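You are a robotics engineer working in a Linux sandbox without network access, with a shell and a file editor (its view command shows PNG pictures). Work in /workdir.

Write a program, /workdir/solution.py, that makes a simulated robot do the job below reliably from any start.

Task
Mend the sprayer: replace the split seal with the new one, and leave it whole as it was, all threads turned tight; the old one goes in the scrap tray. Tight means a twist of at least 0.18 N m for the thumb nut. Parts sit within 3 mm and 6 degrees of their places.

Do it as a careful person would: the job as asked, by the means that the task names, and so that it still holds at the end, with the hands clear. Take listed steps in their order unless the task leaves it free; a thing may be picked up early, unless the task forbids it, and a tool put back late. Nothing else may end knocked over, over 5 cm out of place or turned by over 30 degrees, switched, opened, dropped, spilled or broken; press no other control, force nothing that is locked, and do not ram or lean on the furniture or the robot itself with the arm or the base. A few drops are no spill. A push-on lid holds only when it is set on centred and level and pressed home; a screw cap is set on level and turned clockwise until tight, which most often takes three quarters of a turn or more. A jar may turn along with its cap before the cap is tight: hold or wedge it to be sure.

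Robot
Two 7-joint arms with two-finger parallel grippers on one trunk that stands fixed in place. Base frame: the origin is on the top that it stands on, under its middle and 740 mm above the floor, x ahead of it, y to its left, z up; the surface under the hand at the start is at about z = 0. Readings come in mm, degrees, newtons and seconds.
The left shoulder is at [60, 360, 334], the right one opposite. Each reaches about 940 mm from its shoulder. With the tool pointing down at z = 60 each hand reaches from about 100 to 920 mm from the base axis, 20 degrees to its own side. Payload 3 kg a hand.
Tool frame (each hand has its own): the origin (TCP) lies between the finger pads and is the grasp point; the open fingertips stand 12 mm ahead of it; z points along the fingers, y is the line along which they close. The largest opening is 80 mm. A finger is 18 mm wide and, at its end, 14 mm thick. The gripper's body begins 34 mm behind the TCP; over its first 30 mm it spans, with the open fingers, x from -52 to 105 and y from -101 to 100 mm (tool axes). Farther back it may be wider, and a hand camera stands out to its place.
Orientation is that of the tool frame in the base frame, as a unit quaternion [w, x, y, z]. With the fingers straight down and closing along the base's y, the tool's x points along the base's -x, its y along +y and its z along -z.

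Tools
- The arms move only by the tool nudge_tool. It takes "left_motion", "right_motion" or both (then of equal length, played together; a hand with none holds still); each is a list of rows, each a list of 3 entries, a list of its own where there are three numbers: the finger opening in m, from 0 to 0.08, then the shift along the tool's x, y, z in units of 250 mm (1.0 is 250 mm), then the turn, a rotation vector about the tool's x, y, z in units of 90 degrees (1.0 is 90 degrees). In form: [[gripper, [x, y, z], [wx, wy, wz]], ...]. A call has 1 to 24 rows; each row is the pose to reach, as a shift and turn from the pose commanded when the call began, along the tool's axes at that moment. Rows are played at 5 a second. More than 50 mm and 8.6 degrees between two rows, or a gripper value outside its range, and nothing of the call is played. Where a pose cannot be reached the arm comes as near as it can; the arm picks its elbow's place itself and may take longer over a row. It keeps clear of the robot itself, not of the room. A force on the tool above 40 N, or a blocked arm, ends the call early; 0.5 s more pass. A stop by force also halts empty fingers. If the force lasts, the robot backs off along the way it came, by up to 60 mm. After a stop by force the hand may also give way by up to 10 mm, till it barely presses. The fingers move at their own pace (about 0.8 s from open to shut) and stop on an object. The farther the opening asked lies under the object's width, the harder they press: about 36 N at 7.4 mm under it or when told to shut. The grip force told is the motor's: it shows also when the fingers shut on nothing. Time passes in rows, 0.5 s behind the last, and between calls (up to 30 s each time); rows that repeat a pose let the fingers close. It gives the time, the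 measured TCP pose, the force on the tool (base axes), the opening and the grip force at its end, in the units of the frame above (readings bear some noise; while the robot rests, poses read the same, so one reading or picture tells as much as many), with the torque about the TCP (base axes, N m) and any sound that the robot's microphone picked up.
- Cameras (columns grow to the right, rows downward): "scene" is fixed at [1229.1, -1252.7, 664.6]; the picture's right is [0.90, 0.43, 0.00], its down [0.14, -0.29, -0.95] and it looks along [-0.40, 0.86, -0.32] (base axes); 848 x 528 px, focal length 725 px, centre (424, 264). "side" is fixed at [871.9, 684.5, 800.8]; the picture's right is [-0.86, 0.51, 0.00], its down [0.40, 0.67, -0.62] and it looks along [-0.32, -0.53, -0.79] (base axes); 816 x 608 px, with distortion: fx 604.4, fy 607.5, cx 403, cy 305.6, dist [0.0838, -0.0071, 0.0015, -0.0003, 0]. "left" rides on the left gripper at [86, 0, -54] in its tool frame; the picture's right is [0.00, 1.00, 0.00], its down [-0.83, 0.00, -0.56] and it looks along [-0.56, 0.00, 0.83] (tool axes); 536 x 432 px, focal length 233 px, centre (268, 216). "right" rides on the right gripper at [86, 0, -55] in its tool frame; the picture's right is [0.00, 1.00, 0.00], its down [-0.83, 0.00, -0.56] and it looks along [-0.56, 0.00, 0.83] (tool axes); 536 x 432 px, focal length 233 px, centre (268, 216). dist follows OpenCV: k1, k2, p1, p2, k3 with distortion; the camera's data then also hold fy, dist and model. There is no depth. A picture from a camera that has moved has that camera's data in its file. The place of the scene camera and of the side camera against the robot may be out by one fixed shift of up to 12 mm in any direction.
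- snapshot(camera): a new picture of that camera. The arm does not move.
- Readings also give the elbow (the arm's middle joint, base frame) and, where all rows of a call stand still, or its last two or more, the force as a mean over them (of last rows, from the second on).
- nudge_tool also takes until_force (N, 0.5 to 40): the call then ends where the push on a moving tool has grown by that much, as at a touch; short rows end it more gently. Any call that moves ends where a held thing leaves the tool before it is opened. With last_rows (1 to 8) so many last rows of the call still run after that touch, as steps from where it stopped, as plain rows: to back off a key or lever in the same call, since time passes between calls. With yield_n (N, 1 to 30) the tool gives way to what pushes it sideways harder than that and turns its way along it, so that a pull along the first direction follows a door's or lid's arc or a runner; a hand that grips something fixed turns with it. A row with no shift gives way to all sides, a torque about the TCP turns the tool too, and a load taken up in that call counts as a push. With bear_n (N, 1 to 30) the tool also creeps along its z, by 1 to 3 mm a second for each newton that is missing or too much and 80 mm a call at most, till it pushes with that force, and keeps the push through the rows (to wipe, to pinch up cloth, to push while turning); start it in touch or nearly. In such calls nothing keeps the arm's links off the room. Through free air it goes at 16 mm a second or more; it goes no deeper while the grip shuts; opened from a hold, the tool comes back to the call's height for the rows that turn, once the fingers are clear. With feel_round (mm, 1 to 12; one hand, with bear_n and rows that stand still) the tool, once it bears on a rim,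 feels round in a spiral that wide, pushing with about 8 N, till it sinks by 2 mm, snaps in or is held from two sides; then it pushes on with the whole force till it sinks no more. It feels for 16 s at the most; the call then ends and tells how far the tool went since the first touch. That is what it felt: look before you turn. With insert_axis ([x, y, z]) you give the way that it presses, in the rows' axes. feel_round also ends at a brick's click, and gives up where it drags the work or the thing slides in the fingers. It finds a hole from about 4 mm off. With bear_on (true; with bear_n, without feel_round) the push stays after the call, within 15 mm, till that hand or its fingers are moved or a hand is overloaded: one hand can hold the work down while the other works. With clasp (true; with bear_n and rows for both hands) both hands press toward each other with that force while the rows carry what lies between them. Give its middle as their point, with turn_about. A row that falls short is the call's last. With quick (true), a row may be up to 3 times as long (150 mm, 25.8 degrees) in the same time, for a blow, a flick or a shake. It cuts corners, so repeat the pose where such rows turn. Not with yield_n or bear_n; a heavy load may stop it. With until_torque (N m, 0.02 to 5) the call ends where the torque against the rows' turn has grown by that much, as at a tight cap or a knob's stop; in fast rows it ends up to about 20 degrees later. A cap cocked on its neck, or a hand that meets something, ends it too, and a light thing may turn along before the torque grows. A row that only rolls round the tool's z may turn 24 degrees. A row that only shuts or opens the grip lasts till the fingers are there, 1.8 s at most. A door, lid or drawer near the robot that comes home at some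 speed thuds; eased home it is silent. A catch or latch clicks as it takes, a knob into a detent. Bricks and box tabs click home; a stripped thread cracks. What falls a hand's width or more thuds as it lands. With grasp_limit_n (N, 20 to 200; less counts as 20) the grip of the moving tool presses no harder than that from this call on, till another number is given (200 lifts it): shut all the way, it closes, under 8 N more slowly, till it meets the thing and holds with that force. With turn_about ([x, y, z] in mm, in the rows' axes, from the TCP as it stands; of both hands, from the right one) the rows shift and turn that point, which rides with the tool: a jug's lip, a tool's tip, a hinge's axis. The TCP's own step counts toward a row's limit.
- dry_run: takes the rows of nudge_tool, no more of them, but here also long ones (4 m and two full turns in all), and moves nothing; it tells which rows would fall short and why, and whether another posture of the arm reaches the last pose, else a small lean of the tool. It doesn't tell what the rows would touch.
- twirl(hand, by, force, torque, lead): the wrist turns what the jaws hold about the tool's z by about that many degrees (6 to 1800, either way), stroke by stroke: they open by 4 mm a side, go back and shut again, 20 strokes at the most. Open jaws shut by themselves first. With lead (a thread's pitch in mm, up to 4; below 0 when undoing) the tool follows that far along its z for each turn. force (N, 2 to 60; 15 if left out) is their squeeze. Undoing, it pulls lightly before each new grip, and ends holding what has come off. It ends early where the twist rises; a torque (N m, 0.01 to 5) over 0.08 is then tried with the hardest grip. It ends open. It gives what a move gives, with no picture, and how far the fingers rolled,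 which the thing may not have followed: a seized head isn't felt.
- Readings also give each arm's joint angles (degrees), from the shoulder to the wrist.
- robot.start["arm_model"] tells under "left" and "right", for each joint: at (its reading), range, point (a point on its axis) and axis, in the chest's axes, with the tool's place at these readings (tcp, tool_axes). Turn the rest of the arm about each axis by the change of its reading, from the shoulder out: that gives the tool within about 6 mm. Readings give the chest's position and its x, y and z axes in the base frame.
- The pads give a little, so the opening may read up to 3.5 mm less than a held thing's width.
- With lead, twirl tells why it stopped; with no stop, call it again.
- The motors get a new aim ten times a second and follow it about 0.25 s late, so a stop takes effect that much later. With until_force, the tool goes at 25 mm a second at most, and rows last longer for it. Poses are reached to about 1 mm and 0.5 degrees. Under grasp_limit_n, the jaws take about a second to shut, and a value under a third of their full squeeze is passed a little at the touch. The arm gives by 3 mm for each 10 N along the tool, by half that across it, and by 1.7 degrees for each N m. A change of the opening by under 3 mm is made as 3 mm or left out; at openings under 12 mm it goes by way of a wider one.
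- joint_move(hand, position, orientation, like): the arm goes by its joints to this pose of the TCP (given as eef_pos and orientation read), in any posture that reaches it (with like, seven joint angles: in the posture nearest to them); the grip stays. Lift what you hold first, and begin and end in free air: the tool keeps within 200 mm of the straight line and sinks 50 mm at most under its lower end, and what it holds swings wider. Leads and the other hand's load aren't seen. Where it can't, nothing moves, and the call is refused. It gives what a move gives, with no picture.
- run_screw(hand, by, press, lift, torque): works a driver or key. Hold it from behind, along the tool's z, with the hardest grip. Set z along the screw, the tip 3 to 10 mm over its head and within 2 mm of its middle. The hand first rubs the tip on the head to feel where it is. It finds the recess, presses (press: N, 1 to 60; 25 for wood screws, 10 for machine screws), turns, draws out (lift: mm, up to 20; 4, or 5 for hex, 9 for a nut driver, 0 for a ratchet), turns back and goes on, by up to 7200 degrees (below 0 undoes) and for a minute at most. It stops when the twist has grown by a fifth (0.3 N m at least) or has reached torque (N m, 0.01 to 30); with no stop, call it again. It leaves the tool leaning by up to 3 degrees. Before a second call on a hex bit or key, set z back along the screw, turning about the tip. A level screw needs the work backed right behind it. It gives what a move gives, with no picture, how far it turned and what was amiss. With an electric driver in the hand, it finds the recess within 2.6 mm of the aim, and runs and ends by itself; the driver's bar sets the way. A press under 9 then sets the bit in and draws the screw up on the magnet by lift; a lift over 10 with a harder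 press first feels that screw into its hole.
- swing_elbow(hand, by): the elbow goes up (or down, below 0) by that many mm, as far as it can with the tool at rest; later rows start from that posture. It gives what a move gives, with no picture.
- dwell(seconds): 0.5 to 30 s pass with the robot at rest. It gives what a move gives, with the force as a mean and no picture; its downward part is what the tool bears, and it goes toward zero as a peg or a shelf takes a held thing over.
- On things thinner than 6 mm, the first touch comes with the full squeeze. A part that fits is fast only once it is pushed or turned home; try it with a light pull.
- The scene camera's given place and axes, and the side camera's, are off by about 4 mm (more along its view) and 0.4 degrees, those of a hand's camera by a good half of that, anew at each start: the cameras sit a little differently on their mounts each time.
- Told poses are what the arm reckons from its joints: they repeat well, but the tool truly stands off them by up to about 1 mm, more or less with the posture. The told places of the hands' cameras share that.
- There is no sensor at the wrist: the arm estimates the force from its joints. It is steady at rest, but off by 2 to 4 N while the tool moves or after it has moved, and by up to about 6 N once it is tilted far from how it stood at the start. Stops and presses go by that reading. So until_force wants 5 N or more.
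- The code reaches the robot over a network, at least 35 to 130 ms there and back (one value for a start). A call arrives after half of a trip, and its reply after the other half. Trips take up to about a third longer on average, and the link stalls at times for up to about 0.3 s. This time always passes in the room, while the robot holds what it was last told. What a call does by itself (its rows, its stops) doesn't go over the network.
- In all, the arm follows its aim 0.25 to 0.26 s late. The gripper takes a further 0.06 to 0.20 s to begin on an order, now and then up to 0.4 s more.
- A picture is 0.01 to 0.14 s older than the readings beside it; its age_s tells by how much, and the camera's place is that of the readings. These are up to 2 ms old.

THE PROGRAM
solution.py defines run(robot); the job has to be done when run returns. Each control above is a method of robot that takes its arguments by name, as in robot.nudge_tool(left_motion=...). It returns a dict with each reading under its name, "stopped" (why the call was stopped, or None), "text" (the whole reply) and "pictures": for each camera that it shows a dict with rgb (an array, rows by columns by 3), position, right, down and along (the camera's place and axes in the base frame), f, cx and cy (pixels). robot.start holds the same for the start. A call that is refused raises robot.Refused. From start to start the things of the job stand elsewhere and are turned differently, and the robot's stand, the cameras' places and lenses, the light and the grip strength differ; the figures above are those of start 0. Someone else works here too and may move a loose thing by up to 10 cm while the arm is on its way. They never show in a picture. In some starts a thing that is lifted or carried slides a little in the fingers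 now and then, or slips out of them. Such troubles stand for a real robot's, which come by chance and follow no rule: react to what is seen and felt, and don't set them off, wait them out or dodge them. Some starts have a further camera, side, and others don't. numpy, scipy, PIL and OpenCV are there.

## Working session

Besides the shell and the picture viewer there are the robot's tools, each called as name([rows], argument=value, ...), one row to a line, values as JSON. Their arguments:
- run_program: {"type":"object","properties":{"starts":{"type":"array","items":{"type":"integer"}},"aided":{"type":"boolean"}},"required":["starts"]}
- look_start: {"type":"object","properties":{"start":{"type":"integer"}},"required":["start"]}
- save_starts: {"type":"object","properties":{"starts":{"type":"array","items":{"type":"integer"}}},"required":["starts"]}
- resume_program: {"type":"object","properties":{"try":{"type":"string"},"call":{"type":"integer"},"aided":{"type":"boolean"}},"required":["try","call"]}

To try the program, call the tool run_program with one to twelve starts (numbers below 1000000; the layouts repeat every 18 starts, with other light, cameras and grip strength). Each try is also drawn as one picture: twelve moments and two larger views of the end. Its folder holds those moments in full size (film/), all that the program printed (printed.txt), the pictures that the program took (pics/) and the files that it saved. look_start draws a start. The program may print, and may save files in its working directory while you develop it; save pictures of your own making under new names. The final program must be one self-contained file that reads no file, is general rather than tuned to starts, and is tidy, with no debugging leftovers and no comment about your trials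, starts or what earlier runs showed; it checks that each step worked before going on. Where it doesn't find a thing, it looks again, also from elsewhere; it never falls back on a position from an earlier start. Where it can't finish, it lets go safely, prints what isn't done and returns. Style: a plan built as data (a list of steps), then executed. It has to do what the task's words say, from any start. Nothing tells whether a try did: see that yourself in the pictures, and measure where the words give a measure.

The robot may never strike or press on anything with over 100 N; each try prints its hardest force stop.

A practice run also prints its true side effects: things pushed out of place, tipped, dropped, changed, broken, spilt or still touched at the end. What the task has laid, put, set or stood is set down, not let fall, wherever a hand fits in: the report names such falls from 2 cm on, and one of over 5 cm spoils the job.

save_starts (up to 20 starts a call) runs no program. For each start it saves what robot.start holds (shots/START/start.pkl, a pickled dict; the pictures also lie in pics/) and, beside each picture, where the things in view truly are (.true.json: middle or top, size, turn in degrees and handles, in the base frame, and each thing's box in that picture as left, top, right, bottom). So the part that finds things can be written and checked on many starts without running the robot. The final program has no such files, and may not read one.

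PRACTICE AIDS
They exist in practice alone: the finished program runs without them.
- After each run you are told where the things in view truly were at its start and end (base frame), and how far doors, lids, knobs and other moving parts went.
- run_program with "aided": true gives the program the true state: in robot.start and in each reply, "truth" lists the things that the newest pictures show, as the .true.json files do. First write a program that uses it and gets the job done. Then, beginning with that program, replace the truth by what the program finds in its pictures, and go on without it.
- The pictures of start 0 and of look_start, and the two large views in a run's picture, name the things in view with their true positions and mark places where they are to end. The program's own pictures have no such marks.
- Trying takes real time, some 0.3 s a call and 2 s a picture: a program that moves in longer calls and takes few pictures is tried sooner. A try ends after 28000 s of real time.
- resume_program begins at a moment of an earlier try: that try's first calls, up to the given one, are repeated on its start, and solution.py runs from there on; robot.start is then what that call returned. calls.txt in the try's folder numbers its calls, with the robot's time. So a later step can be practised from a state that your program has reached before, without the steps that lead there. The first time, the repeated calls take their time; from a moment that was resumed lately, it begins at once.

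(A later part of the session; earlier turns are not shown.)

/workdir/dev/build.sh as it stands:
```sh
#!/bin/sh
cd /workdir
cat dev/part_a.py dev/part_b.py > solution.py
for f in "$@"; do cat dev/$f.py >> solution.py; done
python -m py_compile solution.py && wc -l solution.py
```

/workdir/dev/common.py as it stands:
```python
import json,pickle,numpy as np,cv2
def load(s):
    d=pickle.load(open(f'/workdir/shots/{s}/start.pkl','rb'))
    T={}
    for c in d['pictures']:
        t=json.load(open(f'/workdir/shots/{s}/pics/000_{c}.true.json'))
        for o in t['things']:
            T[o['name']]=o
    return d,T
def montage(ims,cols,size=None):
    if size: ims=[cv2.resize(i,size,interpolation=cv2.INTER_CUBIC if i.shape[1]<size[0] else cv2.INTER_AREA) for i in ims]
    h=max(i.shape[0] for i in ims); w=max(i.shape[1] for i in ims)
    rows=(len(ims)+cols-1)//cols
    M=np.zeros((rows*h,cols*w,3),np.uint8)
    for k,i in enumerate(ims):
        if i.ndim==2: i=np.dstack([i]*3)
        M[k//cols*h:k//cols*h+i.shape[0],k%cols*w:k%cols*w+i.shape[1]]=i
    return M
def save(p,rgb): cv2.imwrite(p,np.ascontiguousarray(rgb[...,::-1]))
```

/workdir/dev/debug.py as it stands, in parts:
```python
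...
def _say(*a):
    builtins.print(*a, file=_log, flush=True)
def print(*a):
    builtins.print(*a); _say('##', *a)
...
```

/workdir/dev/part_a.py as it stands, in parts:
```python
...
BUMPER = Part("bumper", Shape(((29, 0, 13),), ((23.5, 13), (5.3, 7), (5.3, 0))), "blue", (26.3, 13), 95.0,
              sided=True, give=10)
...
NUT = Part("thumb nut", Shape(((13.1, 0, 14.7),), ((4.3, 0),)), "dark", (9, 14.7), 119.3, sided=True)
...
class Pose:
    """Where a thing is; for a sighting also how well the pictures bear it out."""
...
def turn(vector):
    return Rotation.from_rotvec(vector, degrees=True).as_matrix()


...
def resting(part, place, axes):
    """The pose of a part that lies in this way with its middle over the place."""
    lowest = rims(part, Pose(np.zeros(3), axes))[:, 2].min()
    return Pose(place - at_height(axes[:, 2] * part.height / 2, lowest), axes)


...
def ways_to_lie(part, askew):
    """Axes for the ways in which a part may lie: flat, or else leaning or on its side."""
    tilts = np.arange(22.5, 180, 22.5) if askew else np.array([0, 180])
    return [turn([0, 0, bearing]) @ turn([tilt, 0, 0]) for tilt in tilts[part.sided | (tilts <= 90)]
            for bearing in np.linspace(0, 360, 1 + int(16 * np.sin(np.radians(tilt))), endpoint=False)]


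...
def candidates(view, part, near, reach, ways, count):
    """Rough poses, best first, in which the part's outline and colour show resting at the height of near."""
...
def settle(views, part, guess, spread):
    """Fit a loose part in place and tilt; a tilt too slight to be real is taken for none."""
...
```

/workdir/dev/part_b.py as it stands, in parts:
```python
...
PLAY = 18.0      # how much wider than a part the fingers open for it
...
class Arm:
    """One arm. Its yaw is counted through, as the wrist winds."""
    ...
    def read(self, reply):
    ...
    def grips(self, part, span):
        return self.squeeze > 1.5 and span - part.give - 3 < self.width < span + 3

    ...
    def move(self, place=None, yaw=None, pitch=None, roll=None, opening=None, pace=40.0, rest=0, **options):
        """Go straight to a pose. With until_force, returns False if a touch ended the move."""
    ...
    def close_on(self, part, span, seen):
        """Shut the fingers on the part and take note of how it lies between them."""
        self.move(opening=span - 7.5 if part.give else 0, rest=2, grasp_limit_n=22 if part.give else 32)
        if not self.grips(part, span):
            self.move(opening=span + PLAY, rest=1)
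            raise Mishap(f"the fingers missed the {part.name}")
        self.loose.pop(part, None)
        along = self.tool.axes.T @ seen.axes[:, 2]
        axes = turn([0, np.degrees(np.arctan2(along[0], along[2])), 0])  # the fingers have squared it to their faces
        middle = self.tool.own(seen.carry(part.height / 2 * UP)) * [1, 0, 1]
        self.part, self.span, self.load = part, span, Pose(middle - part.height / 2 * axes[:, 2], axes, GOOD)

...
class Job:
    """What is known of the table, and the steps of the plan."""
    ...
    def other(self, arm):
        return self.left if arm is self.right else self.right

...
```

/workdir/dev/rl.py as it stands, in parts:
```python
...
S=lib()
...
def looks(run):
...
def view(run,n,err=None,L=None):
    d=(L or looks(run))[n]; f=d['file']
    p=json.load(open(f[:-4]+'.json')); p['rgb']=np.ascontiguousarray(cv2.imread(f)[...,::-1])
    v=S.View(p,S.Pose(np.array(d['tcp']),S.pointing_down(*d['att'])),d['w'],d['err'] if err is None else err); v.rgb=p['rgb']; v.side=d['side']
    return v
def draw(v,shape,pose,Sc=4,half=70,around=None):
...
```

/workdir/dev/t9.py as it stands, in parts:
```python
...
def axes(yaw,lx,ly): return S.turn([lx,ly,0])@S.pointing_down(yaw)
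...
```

```bash
cd /workdir/runs && grep -B14 -A8 'missed the bumper' 021_start31/log.txt | cut -c1-170; echo; awk '/===== screw the thumb/{f=1} f' 021_start30/log.txt | grep -v 'look ' | tail -22 | cut -c1-200
```

```text
      make_out bumper: [ 482.9 -289.1    7. ] tilt 0 q 0.96 e 255 axis [0. 0. 1.] (3.4s)
      grasps [(0, 0, 24), (-5, 0, 24), (5, 0, 24)] (0.2s)
      can_reach (array([ 482.9, -289.1,   21. ]), np.int64(0), 0) True (0.0s)
 415.9 r nudge aim [ 482.9 -289.1  165. ] [0 0 0] err [-0.8  0.4  0.4] w 75.6/0.0 F [ 1.3  0.  -1. ] q [-60  72  -1]  
 417.2 r nudge aim [ 482.9 -289.1   83. ] [0 0 0] err [ 0.1  0.4 -0.3] w 75.6/0.1 F [0.6 1.2 0.5] q [-46  49  36]  
 419.2 r nudge aim [ 482.9 -289.1   53. ] [0 0 0] err [ 0.  -0.1  0.3] w 75.6/0.1 F [ 0.6 -0.6  1.7] q [-39  40  42]  
      look 62 right tcp [482.9, -289.2, 53.3] att [0.0, 0.11, 0.11] w 75.6 err [0.9, 0.291, -0.778, -0.097, -0.084, 0.089]
      fit confirm n1 r29 [ 482.8 -289.1    7.7] -> [ 482.9 -289.1    7.7] tilt 0 q 0.90 e 116
 420.3 r nudge aim [ 482.8 -289.1   43.7] [0 0 0] err [-0.6  0.4  0.6] w 75.6/0.0 F [-1.  -0.5  1.1] q [-37  37  44]  
 422.4 r nudge aim [ 482.8 -289.1   21.7] [0 0 0] err [-0.3  0.  -0.1] w 75.6/0.0 F [0.  0.9 2.8] q [-32  32  48]  
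      look 63 right tcp [482.5, -289.1, 21.6] att [0.0, -0.23, -0.23] w 75.6 err [0.9, 0.291, -0.778, -0.097, -0.084, 0.089]
      fit confirm n1 r29 [ 482.8 -289.1    7.7] -> [ 483.5 -289.     7.7] tilt 0 q 0.78 e 90
 423.7 r nudge aim [ 482.7 -289.1   21.6] [0 0 0] err [-0.4 -0.2 -0.2] w 59.7/0.1 F [1.6 1.8 1.8] q [-32  32  48]  
 424.9 r nudge aim [ 482.5 -289.2   21.6] [0 0 0] err [-0.2 -0.1 -0.3] w 75.6/0.1 F [0.9 2.2 2.2] q [-32  32  48]  
## put on the bumper: the fingers missed the bumper
 425.7 r nudge aim [ 482.5 -289.2   21.5] [0 0 0] err [-0.2 -0.1 -0.2] w 75.6/0.1 F [0.9 2.1 2.2] q [-32  32  48]  
 426.5 l nudge aim [469.9 480.1 330.1] [0 0 0] err [ 0.   0.3 -0.4] w 62.7/0.0 F [ 0.2 -0.4  0. ] q [-36  19 -23]  
 427.9 r nudge aim [ 482.4 -289.2   51.4] [0 0 0] err [ 0.2 -0.1  0.1] w 75.6/0.0 F [ 0.5  1.4 -0.7] q [-39  40  43]  
 429.5 r nudge aim [ 482.5 -289.3  165. ] [0 0 0] err [ 0.5 -0.1  0.5] w 75.6/0.0 F [ 0.5  0.  -1.2] q [-65  77  -4]  
 430.9 r nudge aim [ 507.9 -289.1  165. ] [0 0 0] err [ 0.2 -0.2  0. ] w 75.6/0.0 F [-0.6  0.9  0.6] q [-87  97   0]  
      look 64 right tcp [508.1, -289.3, 165.0] att [-0.34, 0.0, -0.11] w 75.6 err [0.9, 0.291, -0.778, -0.097, -0.084, 0.089]
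      spot_part bumper near [ 482.9 -289.1    4. ] askew False: [ 483.4 -289.5    6.1] tilt 0 q 0.96 e 117 (0.5s)
 432.8 r nudge aim [ 538.4 -339.5  165. ] [0 0 0] err [-0.1 -0.5 -0.4] w 75.6/0.0 F [0.5 1.6 0.4] q [-106  110  -13]  

 631.7 r nudge aim [529.6 -13.3 133.2] [30  0  0] err [ 0.   0.  -0.1] w 44.2/0.1 F [ 0.6 -3.7 -1.2] q [22 13 12]  
 636.3 r nudge aim [529.6 -13.1 133.3] [180   0   0] err [-0.2  0.3  0. ] w 44.2/0.0 F [ 1.6 -4.4  0.3] q [  -2   39 -124]  
 656.2 r twirl aim [529.5 -13.  133.3] [180   0   0] err [0.5 0.  0. ] w 41.2/0.1 F [ 1.7 -3.1 -1.2] q [ 18  17 -12] 150.0 
 657.5 r nudge aim [530.  -13.  133.3] [56  0  0] err [0. 0. 0.] w 44.2/0.1 F [ 1.7 -3.  -1.1] q [ 18  17 -12]  
 661.5 r nudge aim [529.6 -13.1 133.3] [180   0   0] err [ 0.2 -0.2 -0.4] w 44.2/0.1 F [ 2.8 -3.5 -2.7] q [  -1   39 -124]  
 674.5 r twirl aim [529.6 -13.2 133.2] [180   0   0] err [-0.   0.2 -0.2] w 40.3/0.0 F [ 1.6 -3.1 -2.7] q [   0   36 -113] 2.0 the twist at the wrist rose to the torque asked for
 675.8 r nudge aim [529.6 -13.  133. ] [167   0   0] err [0. 0. 0.] w 44.2/0.0 F [ 1.7 -3.2 -2.4] q [   0   36 -113]  
 676.8 r nudge aim [529.6 -13.1 133.3] [180   0   0] err [-0.1  0.2 -0.2] w 44.2/0.1 F [ 2.3 -3.  -0.4] q [  -2   39 -125]  
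 684.7 r twirl aim [529.5 -13.1 133.2] [180   0   0] err [ 0.4 -0.1  0.1] w 39.9/0.1 F [ 0.9 -2.2 -1.5] q [  5  31 -84] 45.0 
 686.0 r nudge aim [529.9 -13.2 133.3] [135   0   0] err [-0.1  0.2  0. ] w 43.9/0.1 F [ 0.9 -3.1 -3.1] q [  5  31 -83]  
 688.0 r nudge aim [529.6 -13.1 133.3] [180   0   0] err [-0.7 -0.3 -0.6] w 43.9/0.2 F [-0.6 -2.8 -1.3] q [  -2   39 -125]  
 702.1 r twirl aim [529.3 -13.2 133.1] [180   0   0] err [-0.1 -0.1  0.1] w 40.3/0.0 F [ 2.1 -3.  -2. ] q [   0   36 -109] 11.0 the twist at the wrist rose to the torque asked for
 703.4 r nudge aim [529.2 -13.3 133.2] [163   0   0] err [0. 0. 0.] w 44.2/0.1 F [ 2.  -3.  -2.1] q [   0   36 -109]  
 704.5 r nudge aim [529.6 -13.1 133.3] [180   0   0] err [-0.6  0.1 -0.2] w 44.2/0.0 F [ 0.6 -2.1 -2.9] q [  -2   39 -125]  
 705.5 r nudge aim [529.4 -13.1 165. ] [180   0   0] err [ 0.2 -0.1 -0.2] w 44.2/0.1 F [ 1.1 -2.3 -2.8] q [  -4   42 -127]  
 706.5 r nudge aim [529.6 -13.1 165. ] [180   0   0] err [-0.1  0.  -0.3] w 44.2/0.1 F [ 1.1 -2.5 -2.4] q [  -4   42 -127]  
 707.8 r nudge aim [469.6 -13.  165. ] [180   0   0] err [-0.5 -0.2 -0.4] w 44.2/0.1 F [ 3.1 -4.  -1.2] q [  -6   46 -125]  
      seen_on_stem thumb nut: [530.6 -12.9 119.8] tilt 0 q 0.80 e 55 (0.1s)
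===== take the hands away
 713.0 r nudge aim [ 470.  -441.1  316.2] [15  0  0] err [-0.5 -0.1  0.9] w 44.2/0.0 F [ 1.3 -1.7 -2.5] q [-43  30 -37]  
 714.0 r nudge aim [ 470. -480.  330.] [0 0 0] err [0.2 0.1 0.4] w 44.2/0.0 F [ 0.9 -1.6 -0.5] q [-48  30 -26]  
## Done: the sprayer has its new seal, the thumb nut is tight, the old seal is in the tray.
```

```bash
cd /workdir/dev && python - <<'E'
def rep(s,a,b):
    assert s.count(a)==1,(s.count(a),a)
    return s.replace(a,b)
s=open('part_b.py').read()
s=rep(s,'''        if not self.grips(part, span):
            self.move(opening=span + PLAY, rest=1)
''','''        if not self.grips(part, span):
            self.move(rest=4)  # the fingers may be slow to start
        if not self.grips(part, span):
            self.move(opening=span + PLAY, rest=1)
''')
open('part_b.py','w').write(s)
E
cat > chaos.py <<'E'

# ---- chaos: lets go of the load in mid-carry now and then
import random as _random
_NAMES = {'split seal':'split seal','new seal':'new seal','diffuser':'brass diffuser','bumper':'rubber bumper','spray face':'spray face','thumb nut':'thumb nut'}
_state = dict(drops=0, rng=None, watch=None, last={})
CHAOS_P, CHAOS_MAX = 0.22, 7
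class _Chaos:
    def __init__(s, rob): s.rob = rob; s.Refused = rob.Refused; s.start = rob.start; s.job = None
    def __getattr__(s, name):
        def f(**k):
            st = _state
            if name == 'nudge_tool' and not any(o in k for o in ('until_force', 'bear_n', 'grasp_limit_n')):
                for arm in (s.job.right, s.job.left):
                    rows = k.get(arm.side + '_motion')
                    if rows and arm.part and not s.job.other(arm).part and len(rows) > 1 and st['drops'] < CHAOS_MAX and st['last'].get(arm.part.name, 0) < 2 and st['rng'].random() < CHAOS_P:
                        cut = st['rng'].randrange(len(rows))
                        for r in rows[cut:]: r[0] = min(0.08, (arm.width + 8) / 1000)
                        rows += [rows[-1]] * min(2, 24 - len(rows))
                        st['drops'] += 1; st['watch'] = _NAMES[arm.part.name]; st['last'][arm.part.name] = st['last'].get(arm.part.name, 0) + 1
                        print(f"  [drop {arm.part.name} row {cut}/{len(rows)} from {arm.tool.place.round()} to {arm.aim.place.round()}]")
            r = getattr(s.rob, name)(**k)
            if name == 'snapshot' and st['watch']:
                for t in r.get('truth', []):
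                    if t['name'] == st['watch']: _say('      TRUE', t['name'], t.get('middle'), t.get('size'))
            return r
        return f
_run = run
_Job_init = Job.__init__
def _init(self, robot):
    robot.job = self; _Job_init(self, robot)
Job.__init__ = _init
def run(robot):
    _state['rng'] = _random.Random(int(sum(robot.start['right_eef_pos']) * 10) + int(np.asarray(robot.start['pictures']['right']['rgb']).sum()) % 1000)
    _run(_Chaos(robot))
E
./build.sh debug chaos
```

```text
1315 solution.py
```

run_program(starts=[0,1,2], aided=true)

```text
start 0: the program ran to its end; ended at 651 s after 311 calls; force stops 4, the hardest at 40 N; side effects: none; picture: runs/022_start0/film.png
truly, at the start (base frame, mm): spray valve middle [572.0, 91.0, 63.0], turned 88.0 degrees; new seal middle [469.0, -197.0, 21.0], turned 88.0 degrees; brass diffuser middle [573.0, 125.0, 89.0], turned 88.0 degrees; rubber bumper middle [573.0, 125.0, 101.0], turned 88.0 degrees; spray face middle [573.0, 125.0, 110.0], turned 88.0 degrees; thumb nut middle [573.0, 125.0, 126.0], turned 88.0 degrees; split seal middle [573.0, 125.0, 80.0], turned 88.0 degrees; spray scrap top [589.0, 416.0, 4.0], turned 62.0 degrees; scrap tray middle [589.0, 416.0, 14.0], turned 62.0 degrees; white parts board middle [569.0, -199.0, 8.0], turned 88.0 degrees; sprayer leaflet middle [198.0, 62.0, 133.0], turned 97.0 degrees
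truly, at the end (base frame, mm): spray valve middle [572.0, 91.0, 63.0], turned 88.0 degrees; new seal middle [469.0, -197.0, 21.0], turned 88.0 degrees; brass diffuser middle [573.0, 125.0, 90.0], turned 88.0 degrees; rubber bumper middle [511.0, 124.0, 18.0], turned 89.0 degrees; spray face middle [330.0, 147.0, 9.0], turned 65.0 degrees; thumb nut middle [556.0, -151.0, 16.0], turned -92.0 degrees; split seal middle [573.0, 125.0, 80.0], turned 88.0 degrees; spray scrap top [589.0, 416.0, 4.0], turned 62.0 degrees; scrap tray middle [589.0, 416.0, 14.0], turned 62.0 degrees; white parts board middle [569.0, -199.0, 8.0], turned 88.0 degrees
  [drop spray face row 0/5 from [573. 124. 165.] to [478. 127. 165.]]
take off the spray face: the spray face slipped out of the fingers
  [drop bumper row 2/5 from [572. 124. 165.] to [478. 127. 165.]]
take off the bumper: the bumper slipped out of the fingers
take off the bumper: something is in the hand's way at the bumper
take off the bumper: something is in the hand's way at the bumper
take off the bumper: something is in the hand's way at the bumper
take off the bumper: something is in the hand's way at the bumper
  [drop bumper row 0/5 from [516. 125.  27.] to [501. 122.  58.]]
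take off the bumper: the bumper slipped out of the fingers
take off the bumper: the bumper is no longer where it was
take off the bumper: something is in the hand's way at the bumper
Not done: take off the bumper; take off the diffuser; put the split seal in the scrap tray; put on the new seal; put on the diffuser; put on the bumper; put on the spray face; screw the thumb nut tight.

start 1: the program ran to its end; ended at 339 s after 173 calls; force stops 0; side effects: none; picture: runs/022_start1/film.png
truly, at the start (base frame, mm): spray valve middle [528.0, -46.0, 63.0], turned 90.0 degrees; new seal middle [430.0, -336.0, 21.0], turned 90.0 degrees; brass diffuser middle [528.0, -13.0, 89.0], turned 90.0 degrees; rubber bumper middle [528.0, -13.0, 101.0], turned 90.0 degrees; spray face middle [528.0, -13.0, 110.0], turned 90.0 degrees; thumb nut middle [528.0, -13.0, 126.0], turned 90.0 degrees; split seal middle [528.0, -13.0, 80.0], turned 90.0 degrees; spray scrap top [588.0, 260.0, 4.0], turned 90.0 degrees; scrap tray middle [588.0, 260.0, 14.0], turned 90.0 degrees; white parts board middle [530.0, -337.0, 8.0], turned 90.0 degrees; sprayer leaflet middle [223.0, 22.0, 133.0], turned 88.0 degrees
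truly, at the end (base frame, mm): spray valve middle [528.0, -46.0, 63.0], turned 90.0 degrees; new seal middle [430.0, -336.0, 21.0], turned 90.0 degrees; brass diffuser middle [528.0, -13.0, 90.0], turned 90.0 degrees; rubber bumper middle [528.0, -13.0, 102.0], turned 90.0 degrees; spray face middle [528.0, -13.0, 111.0], turned 90.0 degrees; thumb nut middle [443.0, -26.0, 13.0], turned -8.0 degrees; split seal middle [528.0, -13.0, 80.0], turned 90.0 degrees; spray scrap top [588.0, 260.0, 4.0], turned 90.0 degrees; white parts board middle [530.0, -337.0, 8.0], turned 90.0 degrees; scrap tray middle [588.0, 260.0, 14.0], turned 90.0 degrees
  [drop thumb nut row 0/5 from [528. -13. 164.] to [433. -13. 165.]]
unscrew the thumb nut: the thumb nut slipped out of the fingers
unscrew the thumb nut: the thumb nut is no longer where it was
unscrew the thumb nut: the thumb nut is no longer where it was
unscrew the thumb nut: the thumb nut is no longer where it was
unscrew the thumb nut: the thumb nut is no longer where it was
unscrew the thumb nut: the thumb nut is no longer where it was
unscrew the thumb nut: the thumb nut is no longer where it was
unscrew the thumb nut: the thumb nut is no longer where it was
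Not done: unscrew the thumb nut; take off the spray face; take off the bumper; take off the diffuser; put the split seal in the scrap tray; put on the new seal; put on the diffuser; put on the bumper; put on the spray face; screw the thumb nut tight.

start 2: the program ran to its end; ended at 954 s after 493 calls; force stops 0; side effects: none; picture: runs/022_start2/film.png
truly, at the start (base frame, mm): spray valve middle [517.0, -39.0, 63.0], turned 95.0 degrees; new seal middle [449.0, -337.0, 21.0], turned 95.0 degrees; brass diffuser middle [514.0, -6.0, 89.0], turned 95.0 degrees; rubber bumper middle [514.0, -6.0, 101.0], turned 95.0 degrees; spray face middle [514.0, -6.0, 110.0], turned 95.0 degrees; thumb nut middle [514.0, -6.0, 126.0], turned 95.0 degrees; split seal middle [514.0, -6.0, 80.0], turned 95.0 degrees; spray scrap top [568.0, 226.0, 4.0], turned 80.0 degrees; white parts board middle [548.0, -328.0, 8.0], turned 95.0 degrees; scrap tray middle [568.0, 226.0, 14.0], turned 80.0 degrees
truly, at the end (base frame, mm): spray valve middle [517.0, -39.0, 63.0], turned 95.0 degrees; new seal middle [514.0, -6.0, 79.0], turned 94.0 degrees; brass diffuser middle [514.0, -6.0, 89.0], turned -22.0 degrees; rubber bumper middle [514.0, -5.0, 101.0], turned 90.0 degrees; spray face middle [514.0, -6.0, 110.0], turned 102.0 degrees; thumb nut middle [514.0, -6.0, 126.0], turned 75.0 degrees; split seal middle [568.0, 224.0, 9.0], turned 95.0 degrees; spray scrap top [568.0, 226.0, 4.0], turned 80.0 degrees; white parts board middle [548.0, -328.0, 8.0], turned 95.0 degrees; scrap tray middle [568.0, 226.0, 14.0], turned 80.0 degrees
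  [drop thumb nut row 9/15 from [ 503. -245.   70.] to [ 528. -282.   70.]]
unscrew the thumb nut: the thumb nut slipped out of the fingers
  [drop bumper row 1/5 from [ 627. -368.   22.] to [ 627. -368.   57.]]
put on the bumper: the bumper slipped out of the fingers
  [drop bumper row 1/7 from [ 461. -181.   70.] to [419. -15. 165.]]
put on the bumper: the bumper slipped out of the fingers
  [drop spray face row 4/8 from [ 538. -377.   62.] to [ 461. -181.   70.]]
put on the spray face: the spray face slipped out of the fingers
put on the spray face: the spray face slipped out of the fingers
Done: the sprayer has its new seal, the thumb nut is tight, the old seal is in the tray.
```

```bash
cd /workdir/runs && awk '/drop thumb/{f=1} f' 022_start1/log.txt | head -32 | cut -c1-180; echo;  awk '/drop bumper/{f=1} f' 022_start0/log.txt | grep -v 'look ' | head -30 | cut -c1-200
```

```text
##   [drop thumb nut row 0/5 from [528. -13. 164.] to [433. -13. 165.]]
 180.7 r nudge aim [433.4 -12.6 165. ] [261   0   0] err [-0.  -0.3  0.3] w 33.9/0.2 F [-0.9  1.5 -1.8] q [ -26   68 -193]  
## unscrew the thumb nut: the thumb nut slipped out of the fingers
 182.1 r nudge aim [433.4 -12.9 165.3] [261   0   0] err [-0.1 -0.1 -0.1] w 43.8/0.1 F [-0.3  1.  -1.3] q [ -26   68 -193]  
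 182.8 l nudge aim [469.6 480.  329.9] [0 0 0] err [-0.6 -0.1 -0.3] w 80.1/0.0 F [ 1.7 -0.1  0.4] q [-44  26 -25]  
 187.9 r nudge aim [449.1 -12.9 165.1] [97  0  0] err [-0.1  0.   0. ] w 43.8/0.1 F [ 0.   0.9 -1.5] q [  1  39 -45]  
 191.2 r nudge aim [458.4 -12.9 165. ] [0 0 0] err [ 0.2 -0.2  0.2] w 43.8/0.2 F [ 1.7 -0.7 -2. ] q [15 25 47]  
      TRUE thumb nut None [27.0, 27.0, 15.0]
      look 21 right tcp [458.6, -13.1, 165.2] att [0.0, 0.0, 0.11] w 43.8 err [1.391, 0.118, 3.149, -0.188, 0.089, 0.078]
      spot_part thumb nut near [433.4 -12.9   4. ] askew False: [437.7 -29.8   5.3] tilt 0 q 0.72 e 26 (0.4s)
 193.0 r nudge aim [492.7 -79.8 165. ] [0 0 0] err [-0.1  0.3  0.2] w 43.8/0.1 F [ 1.2  0.2 -0.8] q [10 22 37]  
      TRUE thumb nut None [27.0, 27.0, 15.0]
      look 22 right tcp [492.6, -79.5, 165.2] att [0.11, 0.0, 0.11] w 43.8 err [1.391, 0.118, 3.149, -0.188, 0.089, 0.078]
      make_out thumb nut: [443.5 -30.1   2.9] tilt 8 q 0.70 e 49 axis [-0.1  0.1  1. ] (1.9s)
 196.2 r nudge aim [468.5 -30.1 165. ] [0 0 0] err [0.5 0.5 0.3] w 43.8/0.0 F [-0.9  0.5 -0.2] q [14 24 44]  
      TRUE thumb nut None [27.0, 27.0, 15.0]
      look 23 right tcp [469.0, -29.6, 165.3] att [0.11, 0.0, 0.11] w 43.8 err [1.391, 0.118, 3.149, -0.188, 0.089, 0.078]
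      spot_part thumb nut near [443.5 -30.1   4. ] askew False: [436.9 -29.1   4.8] tilt 8 q 0.70 e 25 (0.6s)
 198.2 r nudge aim [491.9 -79.1 165. ] [0 0 0] err [ 0.1  0.6 -0.1] w 43.8/0.0 F [-0.6  1.2 -1.8] q [10 22 37]  
      TRUE thumb nut None [27.0, 27.0, 15.0]
      look 24 right tcp [492.0, -78.5, 164.9] att [0.11, 0.0, 0.11] w 43.8 err [1.391, 0.118, 3.149, -0.188, 0.089, 0.078]
      make_out thumb nut: [440.7 -29.9   6.6] tilt 8 q 0.69 e 47 axis [0.1 0.1 1. ] (2.0s)
      grasps [(5, 0, 7), (-25, 0, 8), (0, 0, 6)] (0.4s)
      can_reach (array([441.2, -29. ,  18.8]), np.int64(5), 0) True (0.0s)
 201.8 r nudge aim [441.2 -29.  165. ] [5 0 0] err [-0.3 -0.3  0.2] w 43.8/0.0 F [ 0.7  0.2 -1. ] q [14 25 41]  
 202.9 r nudge aim [441.2 -29.   80.8] [5 0 0] err [ 0.1  0.  -0.1] w 43.8/0.0 F [-0.6  1.4 -0.1] q [18 20 48]  
 204.9 r nudge aim [441.2 -29.   50.8] [5 0 0] err [-0.6  0.2 -0.1] w 43.8/0.0 F [ 0.6  0.1 -1.6] q [19 18 51]  
      TRUE thumb nut None [27.0, 27.0, 15.0]
      look 25 right tcp [440.6, -28.8, 50.7] att [4.81, 0.0, 0.0] w 43.8 err [1.391, 0.118, 3.149, -0.188, 0.089, 0.078]
      fit confirm n1 r13.1 [443.5 -28.2   5.6] -> [441.8 -28.8   5.6] tilt 0 q 0.37 e -1
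## unscrew the thumb nut: the thumb nut is no longer where it was
 206.0 r nudge aim [441.  -28.9  50.7] [5 0 0] err [-0.4  0.1 -0. ] w 43.8/0.2 F [ 0.7  0.1 -1.6] q [19 18 51]  

##   [drop bumper row 2/5 from [572. 124. 165.] to [478. 127. 165.]]
 367.5 r nudge aim [478.1 127.2 165. ] [0 0 0] err [-0.  -0.7  0.2] w 65.4/0.2 F [-2.1 -1.2  0.4] q [40  9 53]  
## take off the bumper: the bumper slipped out of the fingers
 368.8 r nudge aim [478.1 126.5 165.2] [0 0 0] err [ 0.  -0.1 -0.1] w 76.5/0.0 F [-2.1 -1.2  0.7] q [40  9 53]  
 369.6 l nudge aim [469.4 479.9 330.5] [0 0 0] err [-0.8 -0.6  0.7] w 80.1/0.0 F [-0.6 -1.  -2.3] q [-37  19 -22]  
 370.5 r nudge aim [503.1 126.5 165. ] [0 0 0] err [ 0.3  0.2 -0.4] w 76.5/0.0 F [-2.5 -0.5  0.2] q [39  9 51]  
      TRUE rubber bumper None [58.0, 58.0, 13.0]
      spot_part bumper near [478.1 126.5   4. ] askew False: [514.9 124.9  24.8] tilt 162 q 0.93 e 69 (0.9s)
 372.5 r nudge aim [539.9 124.9 165. ] [0 0 0] err [-0.   0.2  0.1] w 76.5/0.0 F [-2.2 -0.1  0.4] q [37  8 49]  
      TRUE rubber bumper None [58.0, 58.0, 13.0]
 373.8 r nudge aim [569.9 174.9 165. ] [0 0 0] err [-0.3  0.2 -0.7] w 76.5/0.0 F [-3.  -0.1  0.3] q [40  8 49]  
      TRUE rubber bumper None [58.0, 58.0, 13.0]
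      make_out bumper: [514.1 124.3  26.4] tilt 164 q 0.88 e 136 axis [ 0.2  0.1 -1. ] (4.1s)
 379.4 r nudge aim [633.1 123.9 165. ] [0 0 0] err [-0.3  0.5  0.4] w 76.5/0.2 F [-2.7 -0.7  0.4] q [35  7 43]  
      TRUE rubber bumper None [58.0, 58.0, 13.0]
 380.7 r nudge aim [583.1 123.9 165. ] [0 0 0] err [-0.1  0.3 -0.1] w 76.5/0.0 F [-2.3 -1.2  0.2] q [36  7 46]  
      TRUE rubber bumper None [58.0, 58.0, 13.0]
      seen_on_stem bumper: None (0.3s)
 382.3 r nudge aim [539.1 124.3 165. ] [0 0 0] err [-0.1  0.4  0. ] w 76.5/0.0 F [-1.3 -1.1 -0.1] q [37  8 48]  
      TRUE rubber bumper None [58.0, 58.0, 13.0]
      spot_part bumper near [514.1 124.3   4. ] askew False: [514.8 125.   25.2] tilt 173 q 0.92 e 67 (1.2s)
 384.8 r nudge aim [569.8 175.  165. ] [0 0 0] err [ 0.2 -0.4  0. ] w 76.5/0.0 F [-2.2 -2.   0.6] q [40  8 49]  
      TRUE rubber bumper None [58.0, 58.0, 13.0]
      make_out bumper: [514.2 124.6  26. ] tilt 167 q 0.89 e 136 axis [ 0.2  0.1 -1. ] (3.9s)
      grasps [(205, 45, 7), (25, -25, 1), (15, -25, 1)] (0.4s)
      can_reach (array([515.5, 125.2,  23.9]), np.int64(205), 45) True (0.0s)
 394.2 r nudge aim [511.  128.3 165. ] [161  35   0] err [-0.1  0.6 -0.4] w 76.5/0.0 F [-0.1 -1.1 -0.1] q [ 36  18 -65]  
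 396.0 r nudge aim [495.  115.6 165. ] [205  45   0] err [0.2 0.2 0.3] w 76.5/0.1 F [-2.1 -0.6 -3.3] q [ 32  13 -61]  
 397.2 r nudge aim [495.  115.6  76.5] [205  45   0] err [-0.1  0.7  0.7] w 76.5/0.1 F [-2.3 -2.3 -2. ] q [ 32  14 -47]  
 399.2 r nudge aim [495.  115.6  46.5] [205  45   0] err [-0.5  0.   0.2] w 76.5/0.1 F [-1.  -1.8 -2.3] q [ 32  14 -44]  
```

```bash
cd /workdir/dev && cat > t12.py <<'E'
from rl import *
ims=[]
run='022_start1'; L=looks(run)
for n,pose in ((23,(443.5,-28,5.6)),(24,(443.5,-28,5.6)),(25,(443.5,-28,5.6))):
    v=view(run,n,None,L); ims.append(draw(v,S.NUT.shape,S.Pose(np.array(pose)),3,60))
run='022_start0'; L=looks(run)
import re
ns=[n for n in L if abs(L[n]['tcp'][0]-495)<2 and L[n]['att'][1]>40]
print(ns)
for n in (ns[0]-2,ns[0]-1,ns[0]):
    v=view(run,n,None,L); ims.append(draw(v,S.BUMPER.shape,S.Pose(np.array([514.2,124.6,26]),S.turn([0,167,0])),2,90))
save('/workdir/out/a.png',montage(ims,3))
E
python t12.py; awk '/drop bumper/{f=1} f' ../runs/022_start0/log.txt | grep -v 'look \|TRUE' | sed -n '24,36p' | cut -c1-200; grep -h 'grasps\|##\|make_out' ../runs/022_start0/log.txt | tail -32 | cut -c1-130
```

```text
[51, 60, 69, 78]
      fit confirm n1 r29 [514.  124.8  24.9] -> [513.7 124.7  24.9] tilt 162 q 0.95 e 70
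 400.2 r nudge aim [501.8 118.2  38.3] [205  45   0] err [-0.3  0.  -0.3] w 76.5/0.1 F [-2.6 -1.2 -2.9] q [ 32  14 -44]  
 402.0 r nudge aim [516.  124.7  22.8] [205  45   0] err [-4.3 -2.   4.2] w 76.5/0.1 F [-2.9 -1.  -2.7] q [ 32  14 -45]  row 6: the force on the tool passed its limit at 40 N (the r
## take off the bumper: something is in the hand's way at the bumper
 402.8 r nudge aim [511.7 122.7  27. ] [205  45   0] err [0.  0.1 0. ] w 76.5/0.0 F [-2.8 -0.9 -2.7] q [ 32  14 -45]  
 403.6 l nudge aim [469.1 479.7 330.7] [0 0 0] err [-0.6 -0.4  0.4] w 80.1/0.0 F [-0.5 -1.1 -2.4] q [-37  19 -22]  
 404.9 r nudge aim [492.5 113.8  48.2] [205  45   0] err [ 0.4  0.9 -0.2] w 76.5/0.1 F [-2.1 -1.6 -2.5] q [ 32  14 -44]  
 406.9 r nudge aim [492.6 114.1 165. ] [205  45   0] err [ 0.2  1.3 -0.9] w 76.5/0.1 F [-1.  -1.4 -2.5] q [ 32  13 -61]  
 411.9 r nudge aim [603.  121.9 164.9] [44 10  0] err [-0.4  0.5 -1. ] w 76.5/0.1 F [-0.4 -2.5  2. ] q [33 12  2]  
 413.8 r nudge aim [633.1 123.9 165. ] [0 0 0] err [0.2 0.6 0.7] w 76.5/0.1 F [-2.9 -0.8  0.2] q [36  5 42]  
 415.1 r nudge aim [583.1 123.9 165. ] [0 0 0] err [-0.5 -0.1 -0.1] w 76.5/0.1 F [-0.4 -1.4  1.9] q [38  5 45]  
      seen_on_stem bumper: None (0.2s)
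 416.6 r nudge aim [539.2 124.6 165. ] [0 0 0] err [-0.4 -0.1 -0.7] w 76.5/0.0 F [-1.2 -0.1 -0.4] q [39  6 48]  
##   [drop bumper row 2/5 from [572. 124. 165.] to [478. 127. 165.]]
## take off the bumper: the bumper slipped out of the fingers
      make_out bumper: [514.1 124.3  26.4] tilt 164 q 0.88 e 136 axis [ 0.2  0.1 -1. ] (4.1s)
      make_out bumper: [514.2 124.6  26. ] tilt 167 q 0.89 e 136 axis [ 0.2  0.1 -1. ] (3.9s)
      grasps [(205, 45, 7), (25, -25, 1), (15, -25, 1)] (0.4s)
## take off the bumper: something is in the hand's way at the bumper
      make_out bumper: [513.3 125.4  26.8] tilt 156 q 0.89 e 137 axis [ 0.4 -0.1 -0.9] (3.4s)
      make_out bumper: [514.1 124.6  26.8] tilt 164 q 0.89 e 138 axis [ 0.2  0.1 -1. ] (3.8s)
      grasps [(205, 45, 7), (25, -25, 1), (15, -25, 2)] (0.4s)
## take off the bumper: something is in the hand's way at the bumper
      make_out bumper: [514.3 124.7  26.7] tilt 171 q 0.89 e 137 axis [ 0.2  0.  -1. ] (3.4s)
      make_out bumper: [514.  124.4  26.5] tilt 164 q 0.88 e 137 axis [ 0.2  0.1 -1. ] (3.7s)
      grasps [(205, 45, 7), (25, -25, 1), (15, -25, 2)] (0.3s)
## take off the bumper: something is in the hand's way at the bumper
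      make_out bumper: [513.9 124.6  26.2] tilt 162 q 0.89 e 136 axis [ 0.3  0.1 -1. ] (4.0s)
      make_out bumper: [514.2 124.7  26.2] tilt 165 q 0.88 e 134 axis [ 0.2  0.1 -1. ] (5.2s)
      grasps [(205, 45, 7), (25, -25, 1), (15, -25, 2)] (0.5s)
## take off the bumper: something is in the hand's way at the bumper
      make_out bumper: [514.2 124.7  26.9] tilt 170 q 0.90 e 138 axis [ 0.2  0.1 -1. ] (4.4s)
      make_out bumper: [514.3 124.6  25.9] tilt 170 q 0.90 e 139 axis [ 0.2  0.1 -1. ] (4.6s)
      grasps [(15, -25, 3), (205, 45, 6), (5, -25, 3)] (0.3s)
##   [drop bumper row 0/5 from [516. 125.  27.] to [501. 122.  58.]]
## take off the bumper: the bumper slipped out of the fingers
      make_out bumper: [508.6 123.4  25.3] tilt 162 q 0.87 e 136 axis [ 0.3  0.1 -1. ] (4.7s)
      make_out bumper: [509.5 123.9  24. ] tilt 172 q 0.91 e 145 axis [ 0.1 -0.  -1. ] (4.7s)
      grasps [(-5, -25, 7), (0, -25, 8), (-15, -25, 6)] (0.5s)
## take off the bumper: the bumper is no longer where it was
      make_out bumper: [508.2 124.2  23.6] tilt 155 q 0.91 e 141 axis [ 0.4 -0.  -0.9] (3.6s)
      make_out bumper: [509.2 123.7  24. ] tilt 165 q 0.88 e 134 axis [ 0.2  0.1 -1. ] (4.0s)
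      grasps [(205, 45, 10), (5, -25, 7), (15, -25, 5)] (0.4s)
## take off the bumper: something is in the hand's way at the bumper
## Not done: take off the bumper; take off the diffuser; put the split seal in the scrap tray; put on the new seal; put on the dif
```

View /workdir/out/a.png

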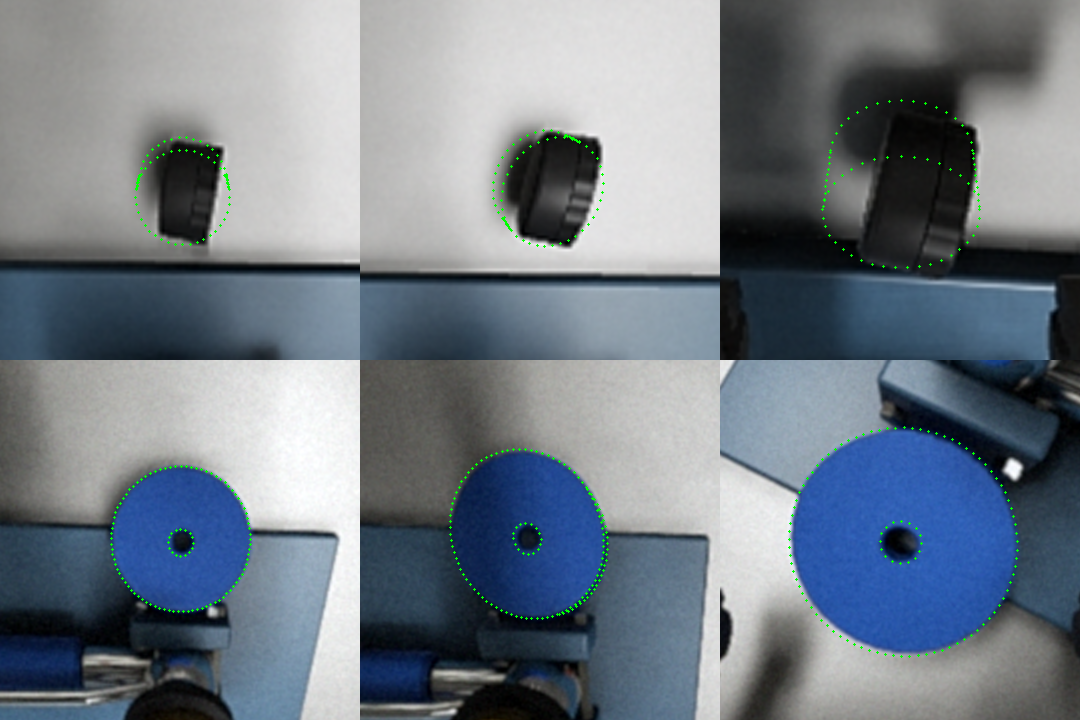

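```bash
cd /workdir/runs/022_start0 && grep -n ' 40[0-2]\.[0-9] s' calls.txt; cd /workdir/dev && cat > x1.py <<'E'

def run(robot):
    a=Arm(robot,'right',{}); print(a.stance)
    for c in ('scene','side','right'):
        try: robot.snapshot(camera=c)
        except robot.Refused as e: print(e)
E
./build.sh debug x1
```

```text
149:149 400.2 s nudge_tool
150:150 402.0 s nudge_tool
151:151 402.8 s nudge_tool
1287 solution.py
```

resume_program(try="022_start0", call=150, aided=true)

```text
start 0: the program ran to its end; ended at 402 s after 3 calls; force stops 1, the hardest at 40 N; side effects: none; picture: runs/023_start0/film.png
truly, at the start (base frame, mm): spray valve middle [572.0, 91.0, 63.0], turned 88.0 degrees; new seal middle [469.0, -197.0, 21.0], turned 88.0 degrees; brass diffuser middle [573.0, 125.0, 89.0], turned 88.0 degrees; rubber bumper middle [573.0, 125.0, 101.0], turned 88.0 degrees; spray face middle [573.0, 125.0, 110.0], turned 88.0 degrees; thumb nut middle [573.0, 125.0, 126.0], turned 88.0 degrees; split seal middle [573.0, 125.0, 80.0], turned 88.0 degrees; spray scrap top [589.0, 416.0, 4.0], turned 62.0 degrees; scrap tray middle [589.0, 416.0, 14.0], turned 62.0 degrees; white parts board middle [569.0, -199.0, 8.0], turned 88.0 degrees; sprayer leaflet middle [198.0, 62.0, 133.0], turned 97.0 degrees
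truly, at the end (base frame, mm): spray valve middle [572.0, 91.0, 63.0], turned 88.0 degrees; new seal middle [469.0, -197.0, 21.0], turned 88.0 degrees; brass diffuser middle [573.0, 125.0, 90.0], turned 88.0 degrees; rubber bumper middle [516.0, 126.0, 20.0], turned 89.0 degrees; spray face middle [330.0, 147.0, 9.0], turned 65.0 degrees; thumb nut middle [556.0, -151.0, 16.0], turned -92.0 degrees; split seal middle [573.0, 125.0, 80.0], turned 88.0 degrees; spray scrap top [589.0, 416.0, 4.0], turned 62.0 degrees; scrap tray middle [589.0, 416.0, 14.0], turned 62.0 degrees; sprayer leaflet middle [198.0, 62.0, 133.0], turned 97.0 degrees; white parts board middle [569.0, -199.0, 8.0], turned 88.0 degrees; spray arm stand middle [428.0, 100.0, -318.0], turned 90.0 degrees; blue rinse jet middle [553.0, 330.0, -352.0], turned 90.0 degrees
[511.9 123.   26.9 204.9  45.   -0. ]
```

```bash
cd /workdir && ls runs/023_start0/pics; python - <<'E'
import sys,glob,cv2
sys.path.insert(0,'dev')
from common import *
fs=sorted(glob.glob('runs/023_start0/pics/*.png'))[-3:]
ims=[cv2.imread(f)[...,::-1] for f in fs]
save('out/a.png',montage(ims[:2],2))
E
```

```text
177_scene.json
177_scene.png
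178_side.json
178_side.png
179_right.json
179_right.png
```

View /workdir/out/a.png

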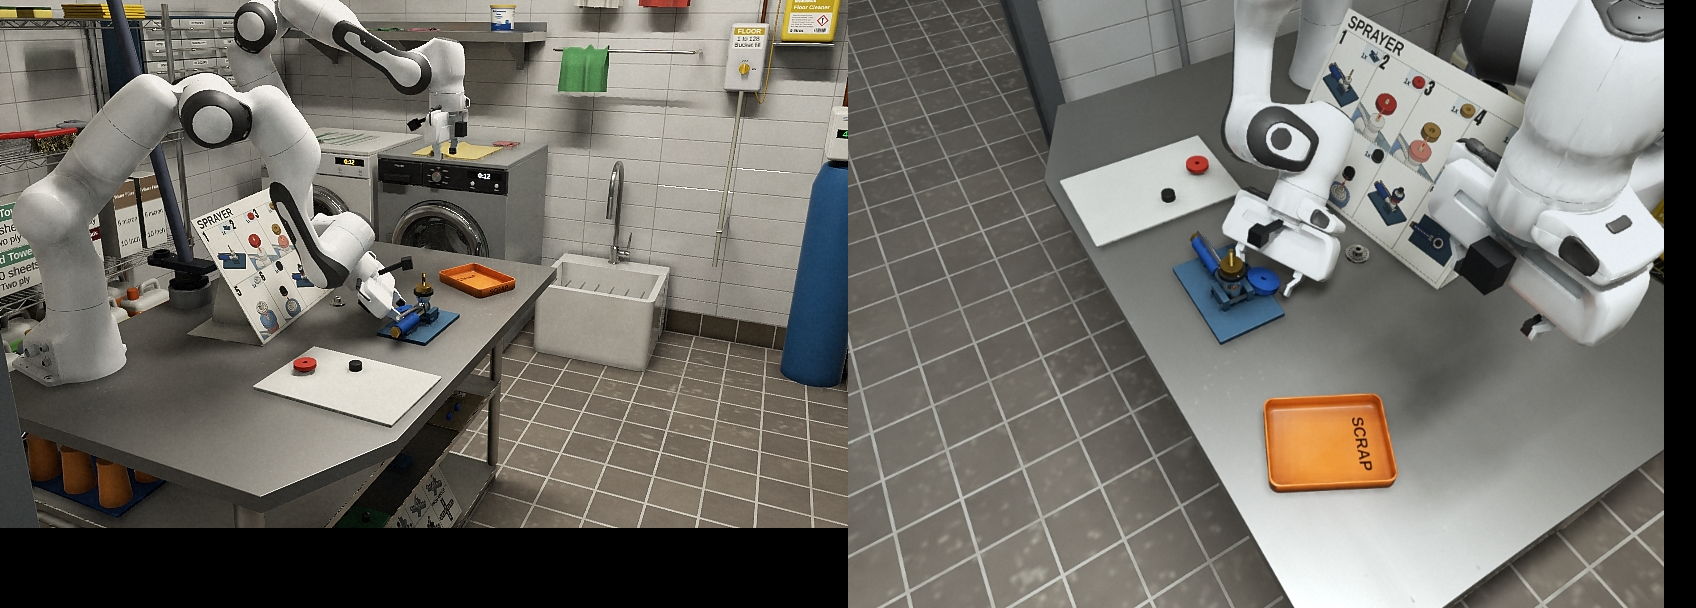

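```bash
cd /workdir/dev && cat > t12.py <<'E'
from rl import *
def P(s): return None if s is None else f"{s.place} ax {s.axes[:,2]} q {s.quality:.2f} e {s.evidence:.0f}"
run='022_start1'; L=looks(run)
vs=[view(run,n,None,L) for n in (23,24,25)]
ims=[]
for v in vs[1:]:
    for askew in (False,True):
        c=S.candidates(v,S.NUT,np.array([441,-30,4.]),30,S.ways_to_lie(S.NUT,askew),6)
        for s in c: print(askew,P(s),'->',P(S.settle(vs[:2],S.NUT,s,(3,3,5))),'|',P(S.settle(vs,S.NUT,s,(3,3,5))))
true=S.resting(S.NUT,np.array([443,-26,0.]),S.turn([0,0,10])@S.turn([-90,0,0]))
for w in (vs[:2],vs):
    s=S.settle(w,S.NUT,true,(3,3,5)); print('true',P(s))
    ims+=[draw(v,S.NUT.shape,s,3,50) for v in vs]
save('/workdir/out/a.png',montage(ims,3))
E
python t12.py
```

```text
False [442.84 -28.16   4.  ] ax [0. 0. 1.] q 0.84 e 0 -> [443.97 -25.63   4.59] ax [0. 0. 1.] q 0.63 e 37 | [443.93 -27.     2.47] ax [-0.08 -0.11  0.99] q 0.59 e 48
False [444.24 -26.76  18.7 ] ax [ 0. -0. -1.] q 0.76 e 0 -> [442.54 -26.62  18.77] ax [ 0.11  0.12 -0.99] q 0.55 e 31 | [442.48 -27.76  20.  ] ax [ 0. -0. -1.] q 0.46 e 22
True [444.06 -32.09   9.01] ax [-0.17  0.34  0.92] q 0.82 e 0 -> [444.94 -31.32   3.22] ax [-0.16  0.25  0.96] q 0.67 e 45 | [445.06 -31.1    2.76] ax [-0.16  0.24  0.96] q 0.53 e 34
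True [442.84 -23.95   9.01] ax [ 0.   -0.38  0.92] q 0.81 e 0 -> [444.34 -24.4    2.72] ax [-0.1  -0.28  0.95] q 0.63 e 33 | [444.02 -25.51   4.3 ] ax [-0.02 -0.32  0.95] q 0.54 e 37
True [437.84 -26.41   9.01] ax [ 0.3  -0.24  0.92] q 0.81 e 0 -> [439.7  -26.4    6.77] ax [ 0.23 -0.29  0.93] q 0.63 e 39 | [439.61 -27.61   6.49] ax [ 0.19 -0.17  0.97] q 0.60 e 51
True [446.44 -25.01   9.01] ax [-0.3  -0.24  0.92] q 0.81 e 0 -> [445.45 -25.13   4.35] ax [-0.21 -0.17  0.96] q 0.62 e 28 | [445.9  -26.45   1.21] ax [-0.22 -0.18  0.96] q 0.54 e 31
True [440.22 -32.09   9.01] ax [0.17 0.34 0.92] q 0.78 e 0 -> [443.37 -29.74   2.22] ax [-0.02  0.18  0.98] q 0.68 e 46 | [443.28 -31.42   2.86] ax [-0.01  0.35  0.94] q 0.53 e 34
True [448.04 -29.56  13.26] ax [-0.71  0.    0.71] q 0.77 e 0 -> [450.6  -26.32   3.02] ax [-0.81  0.04  0.59] q 0.58 e 32 | [447.05 -26.86   6.82] ax [-0.71 -0.16  0.68] q 0.56 e 36
False [435.84 -29.56   4.  ] ax [0. 0. 1.] q 0.54 e 0 -> [443.61 -29.17   2.67] ax [-0.05  0.11  0.99] q 0.66 e 43 | [439.68 -28.81   1.52] ax [0. 0. 1.] q 0.62 e 56
False [435.84 -28.16  18.7 ] ax [ 0. -0. -1.] q 0.45 e 0 -> [441.31 -26.31  16.02] ax [ 0.18  0.07 -0.98] q 0.34 e -8 | [437.31 -28.96  18.21] ax [ 0. -0. -1.] q 0.54 e 44
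True [436.14 -33.56  13.26] ax [-0.61  0.35  0.71] q 0.63 e 0 -> [440.89 -34.13  12.85] ax [-0.58  0.46  0.67] q 0.33 e -8 | [440.49 -33.72  11.41] ax [-0.63  0.34  0.7 ] q 0.35 e -7
True [437.18 -30.19   9.01] ax [-0.37  0.09  0.92] q 0.61 e 0 -> [438.64 -27.98   9.51] ax [-0.33 -0.14  0.93] q 0.54 e 18 | [439.68 -29.44   4.09] ax [-0.32  0.    0.95] q 0.52 e 29
True [436.7  -28.86  16.1 ] ax [-0.88 -0.29  0.38] q 0.59 e 0 -> [440.69 -28.16  13.31] ax [-0.88 -0.23  0.4 ] q 0.35 e -4 | [440.13 -28.37  13.79] ax [-0.87 -0.23  0.44] q 0.40 e 5
True [436.84 -30.96  13.26] ax [-0.71  0.    0.71] q 0.58 e 0 -> [443.81 -31.73  14.36] ax [-0.7   0.03  0.72] q 0.49 e 17 | [441.59 -31.25  12.72] ax [-0.73  0.04  0.69] q 0.45 e 13
True [433.84 -27.81   9.01] ax [-0.3  -0.24  0.92] q 0.58 e 0 -> [437.62 -26.75   8.51] ax [-0.22 -0.28  0.94] q 0.51 e 17 | [439.33 -28.03   9.17] ax [-0.28 -0.2   0.94] q 0.48 e 23
True [434.39 -32.58  17.1 ] ax [-0.18  0.98  0.  ] q 0.56 e 0 -> [439.64 -35.53  18.85] ax [-0.04  1.   -0.06] q 0.52 e 26 | [438.04 -35.44  18.27] ax [-0.02  1.   -0.08] q 0.36 e -6
true [442.35 -33.2   14.03] ax [0.14 0.99 0.09] q 0.70 e 55
true [442.52 -32.87  13.12] ax [0.14 0.98 0.11] q 0.65 e 67
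```

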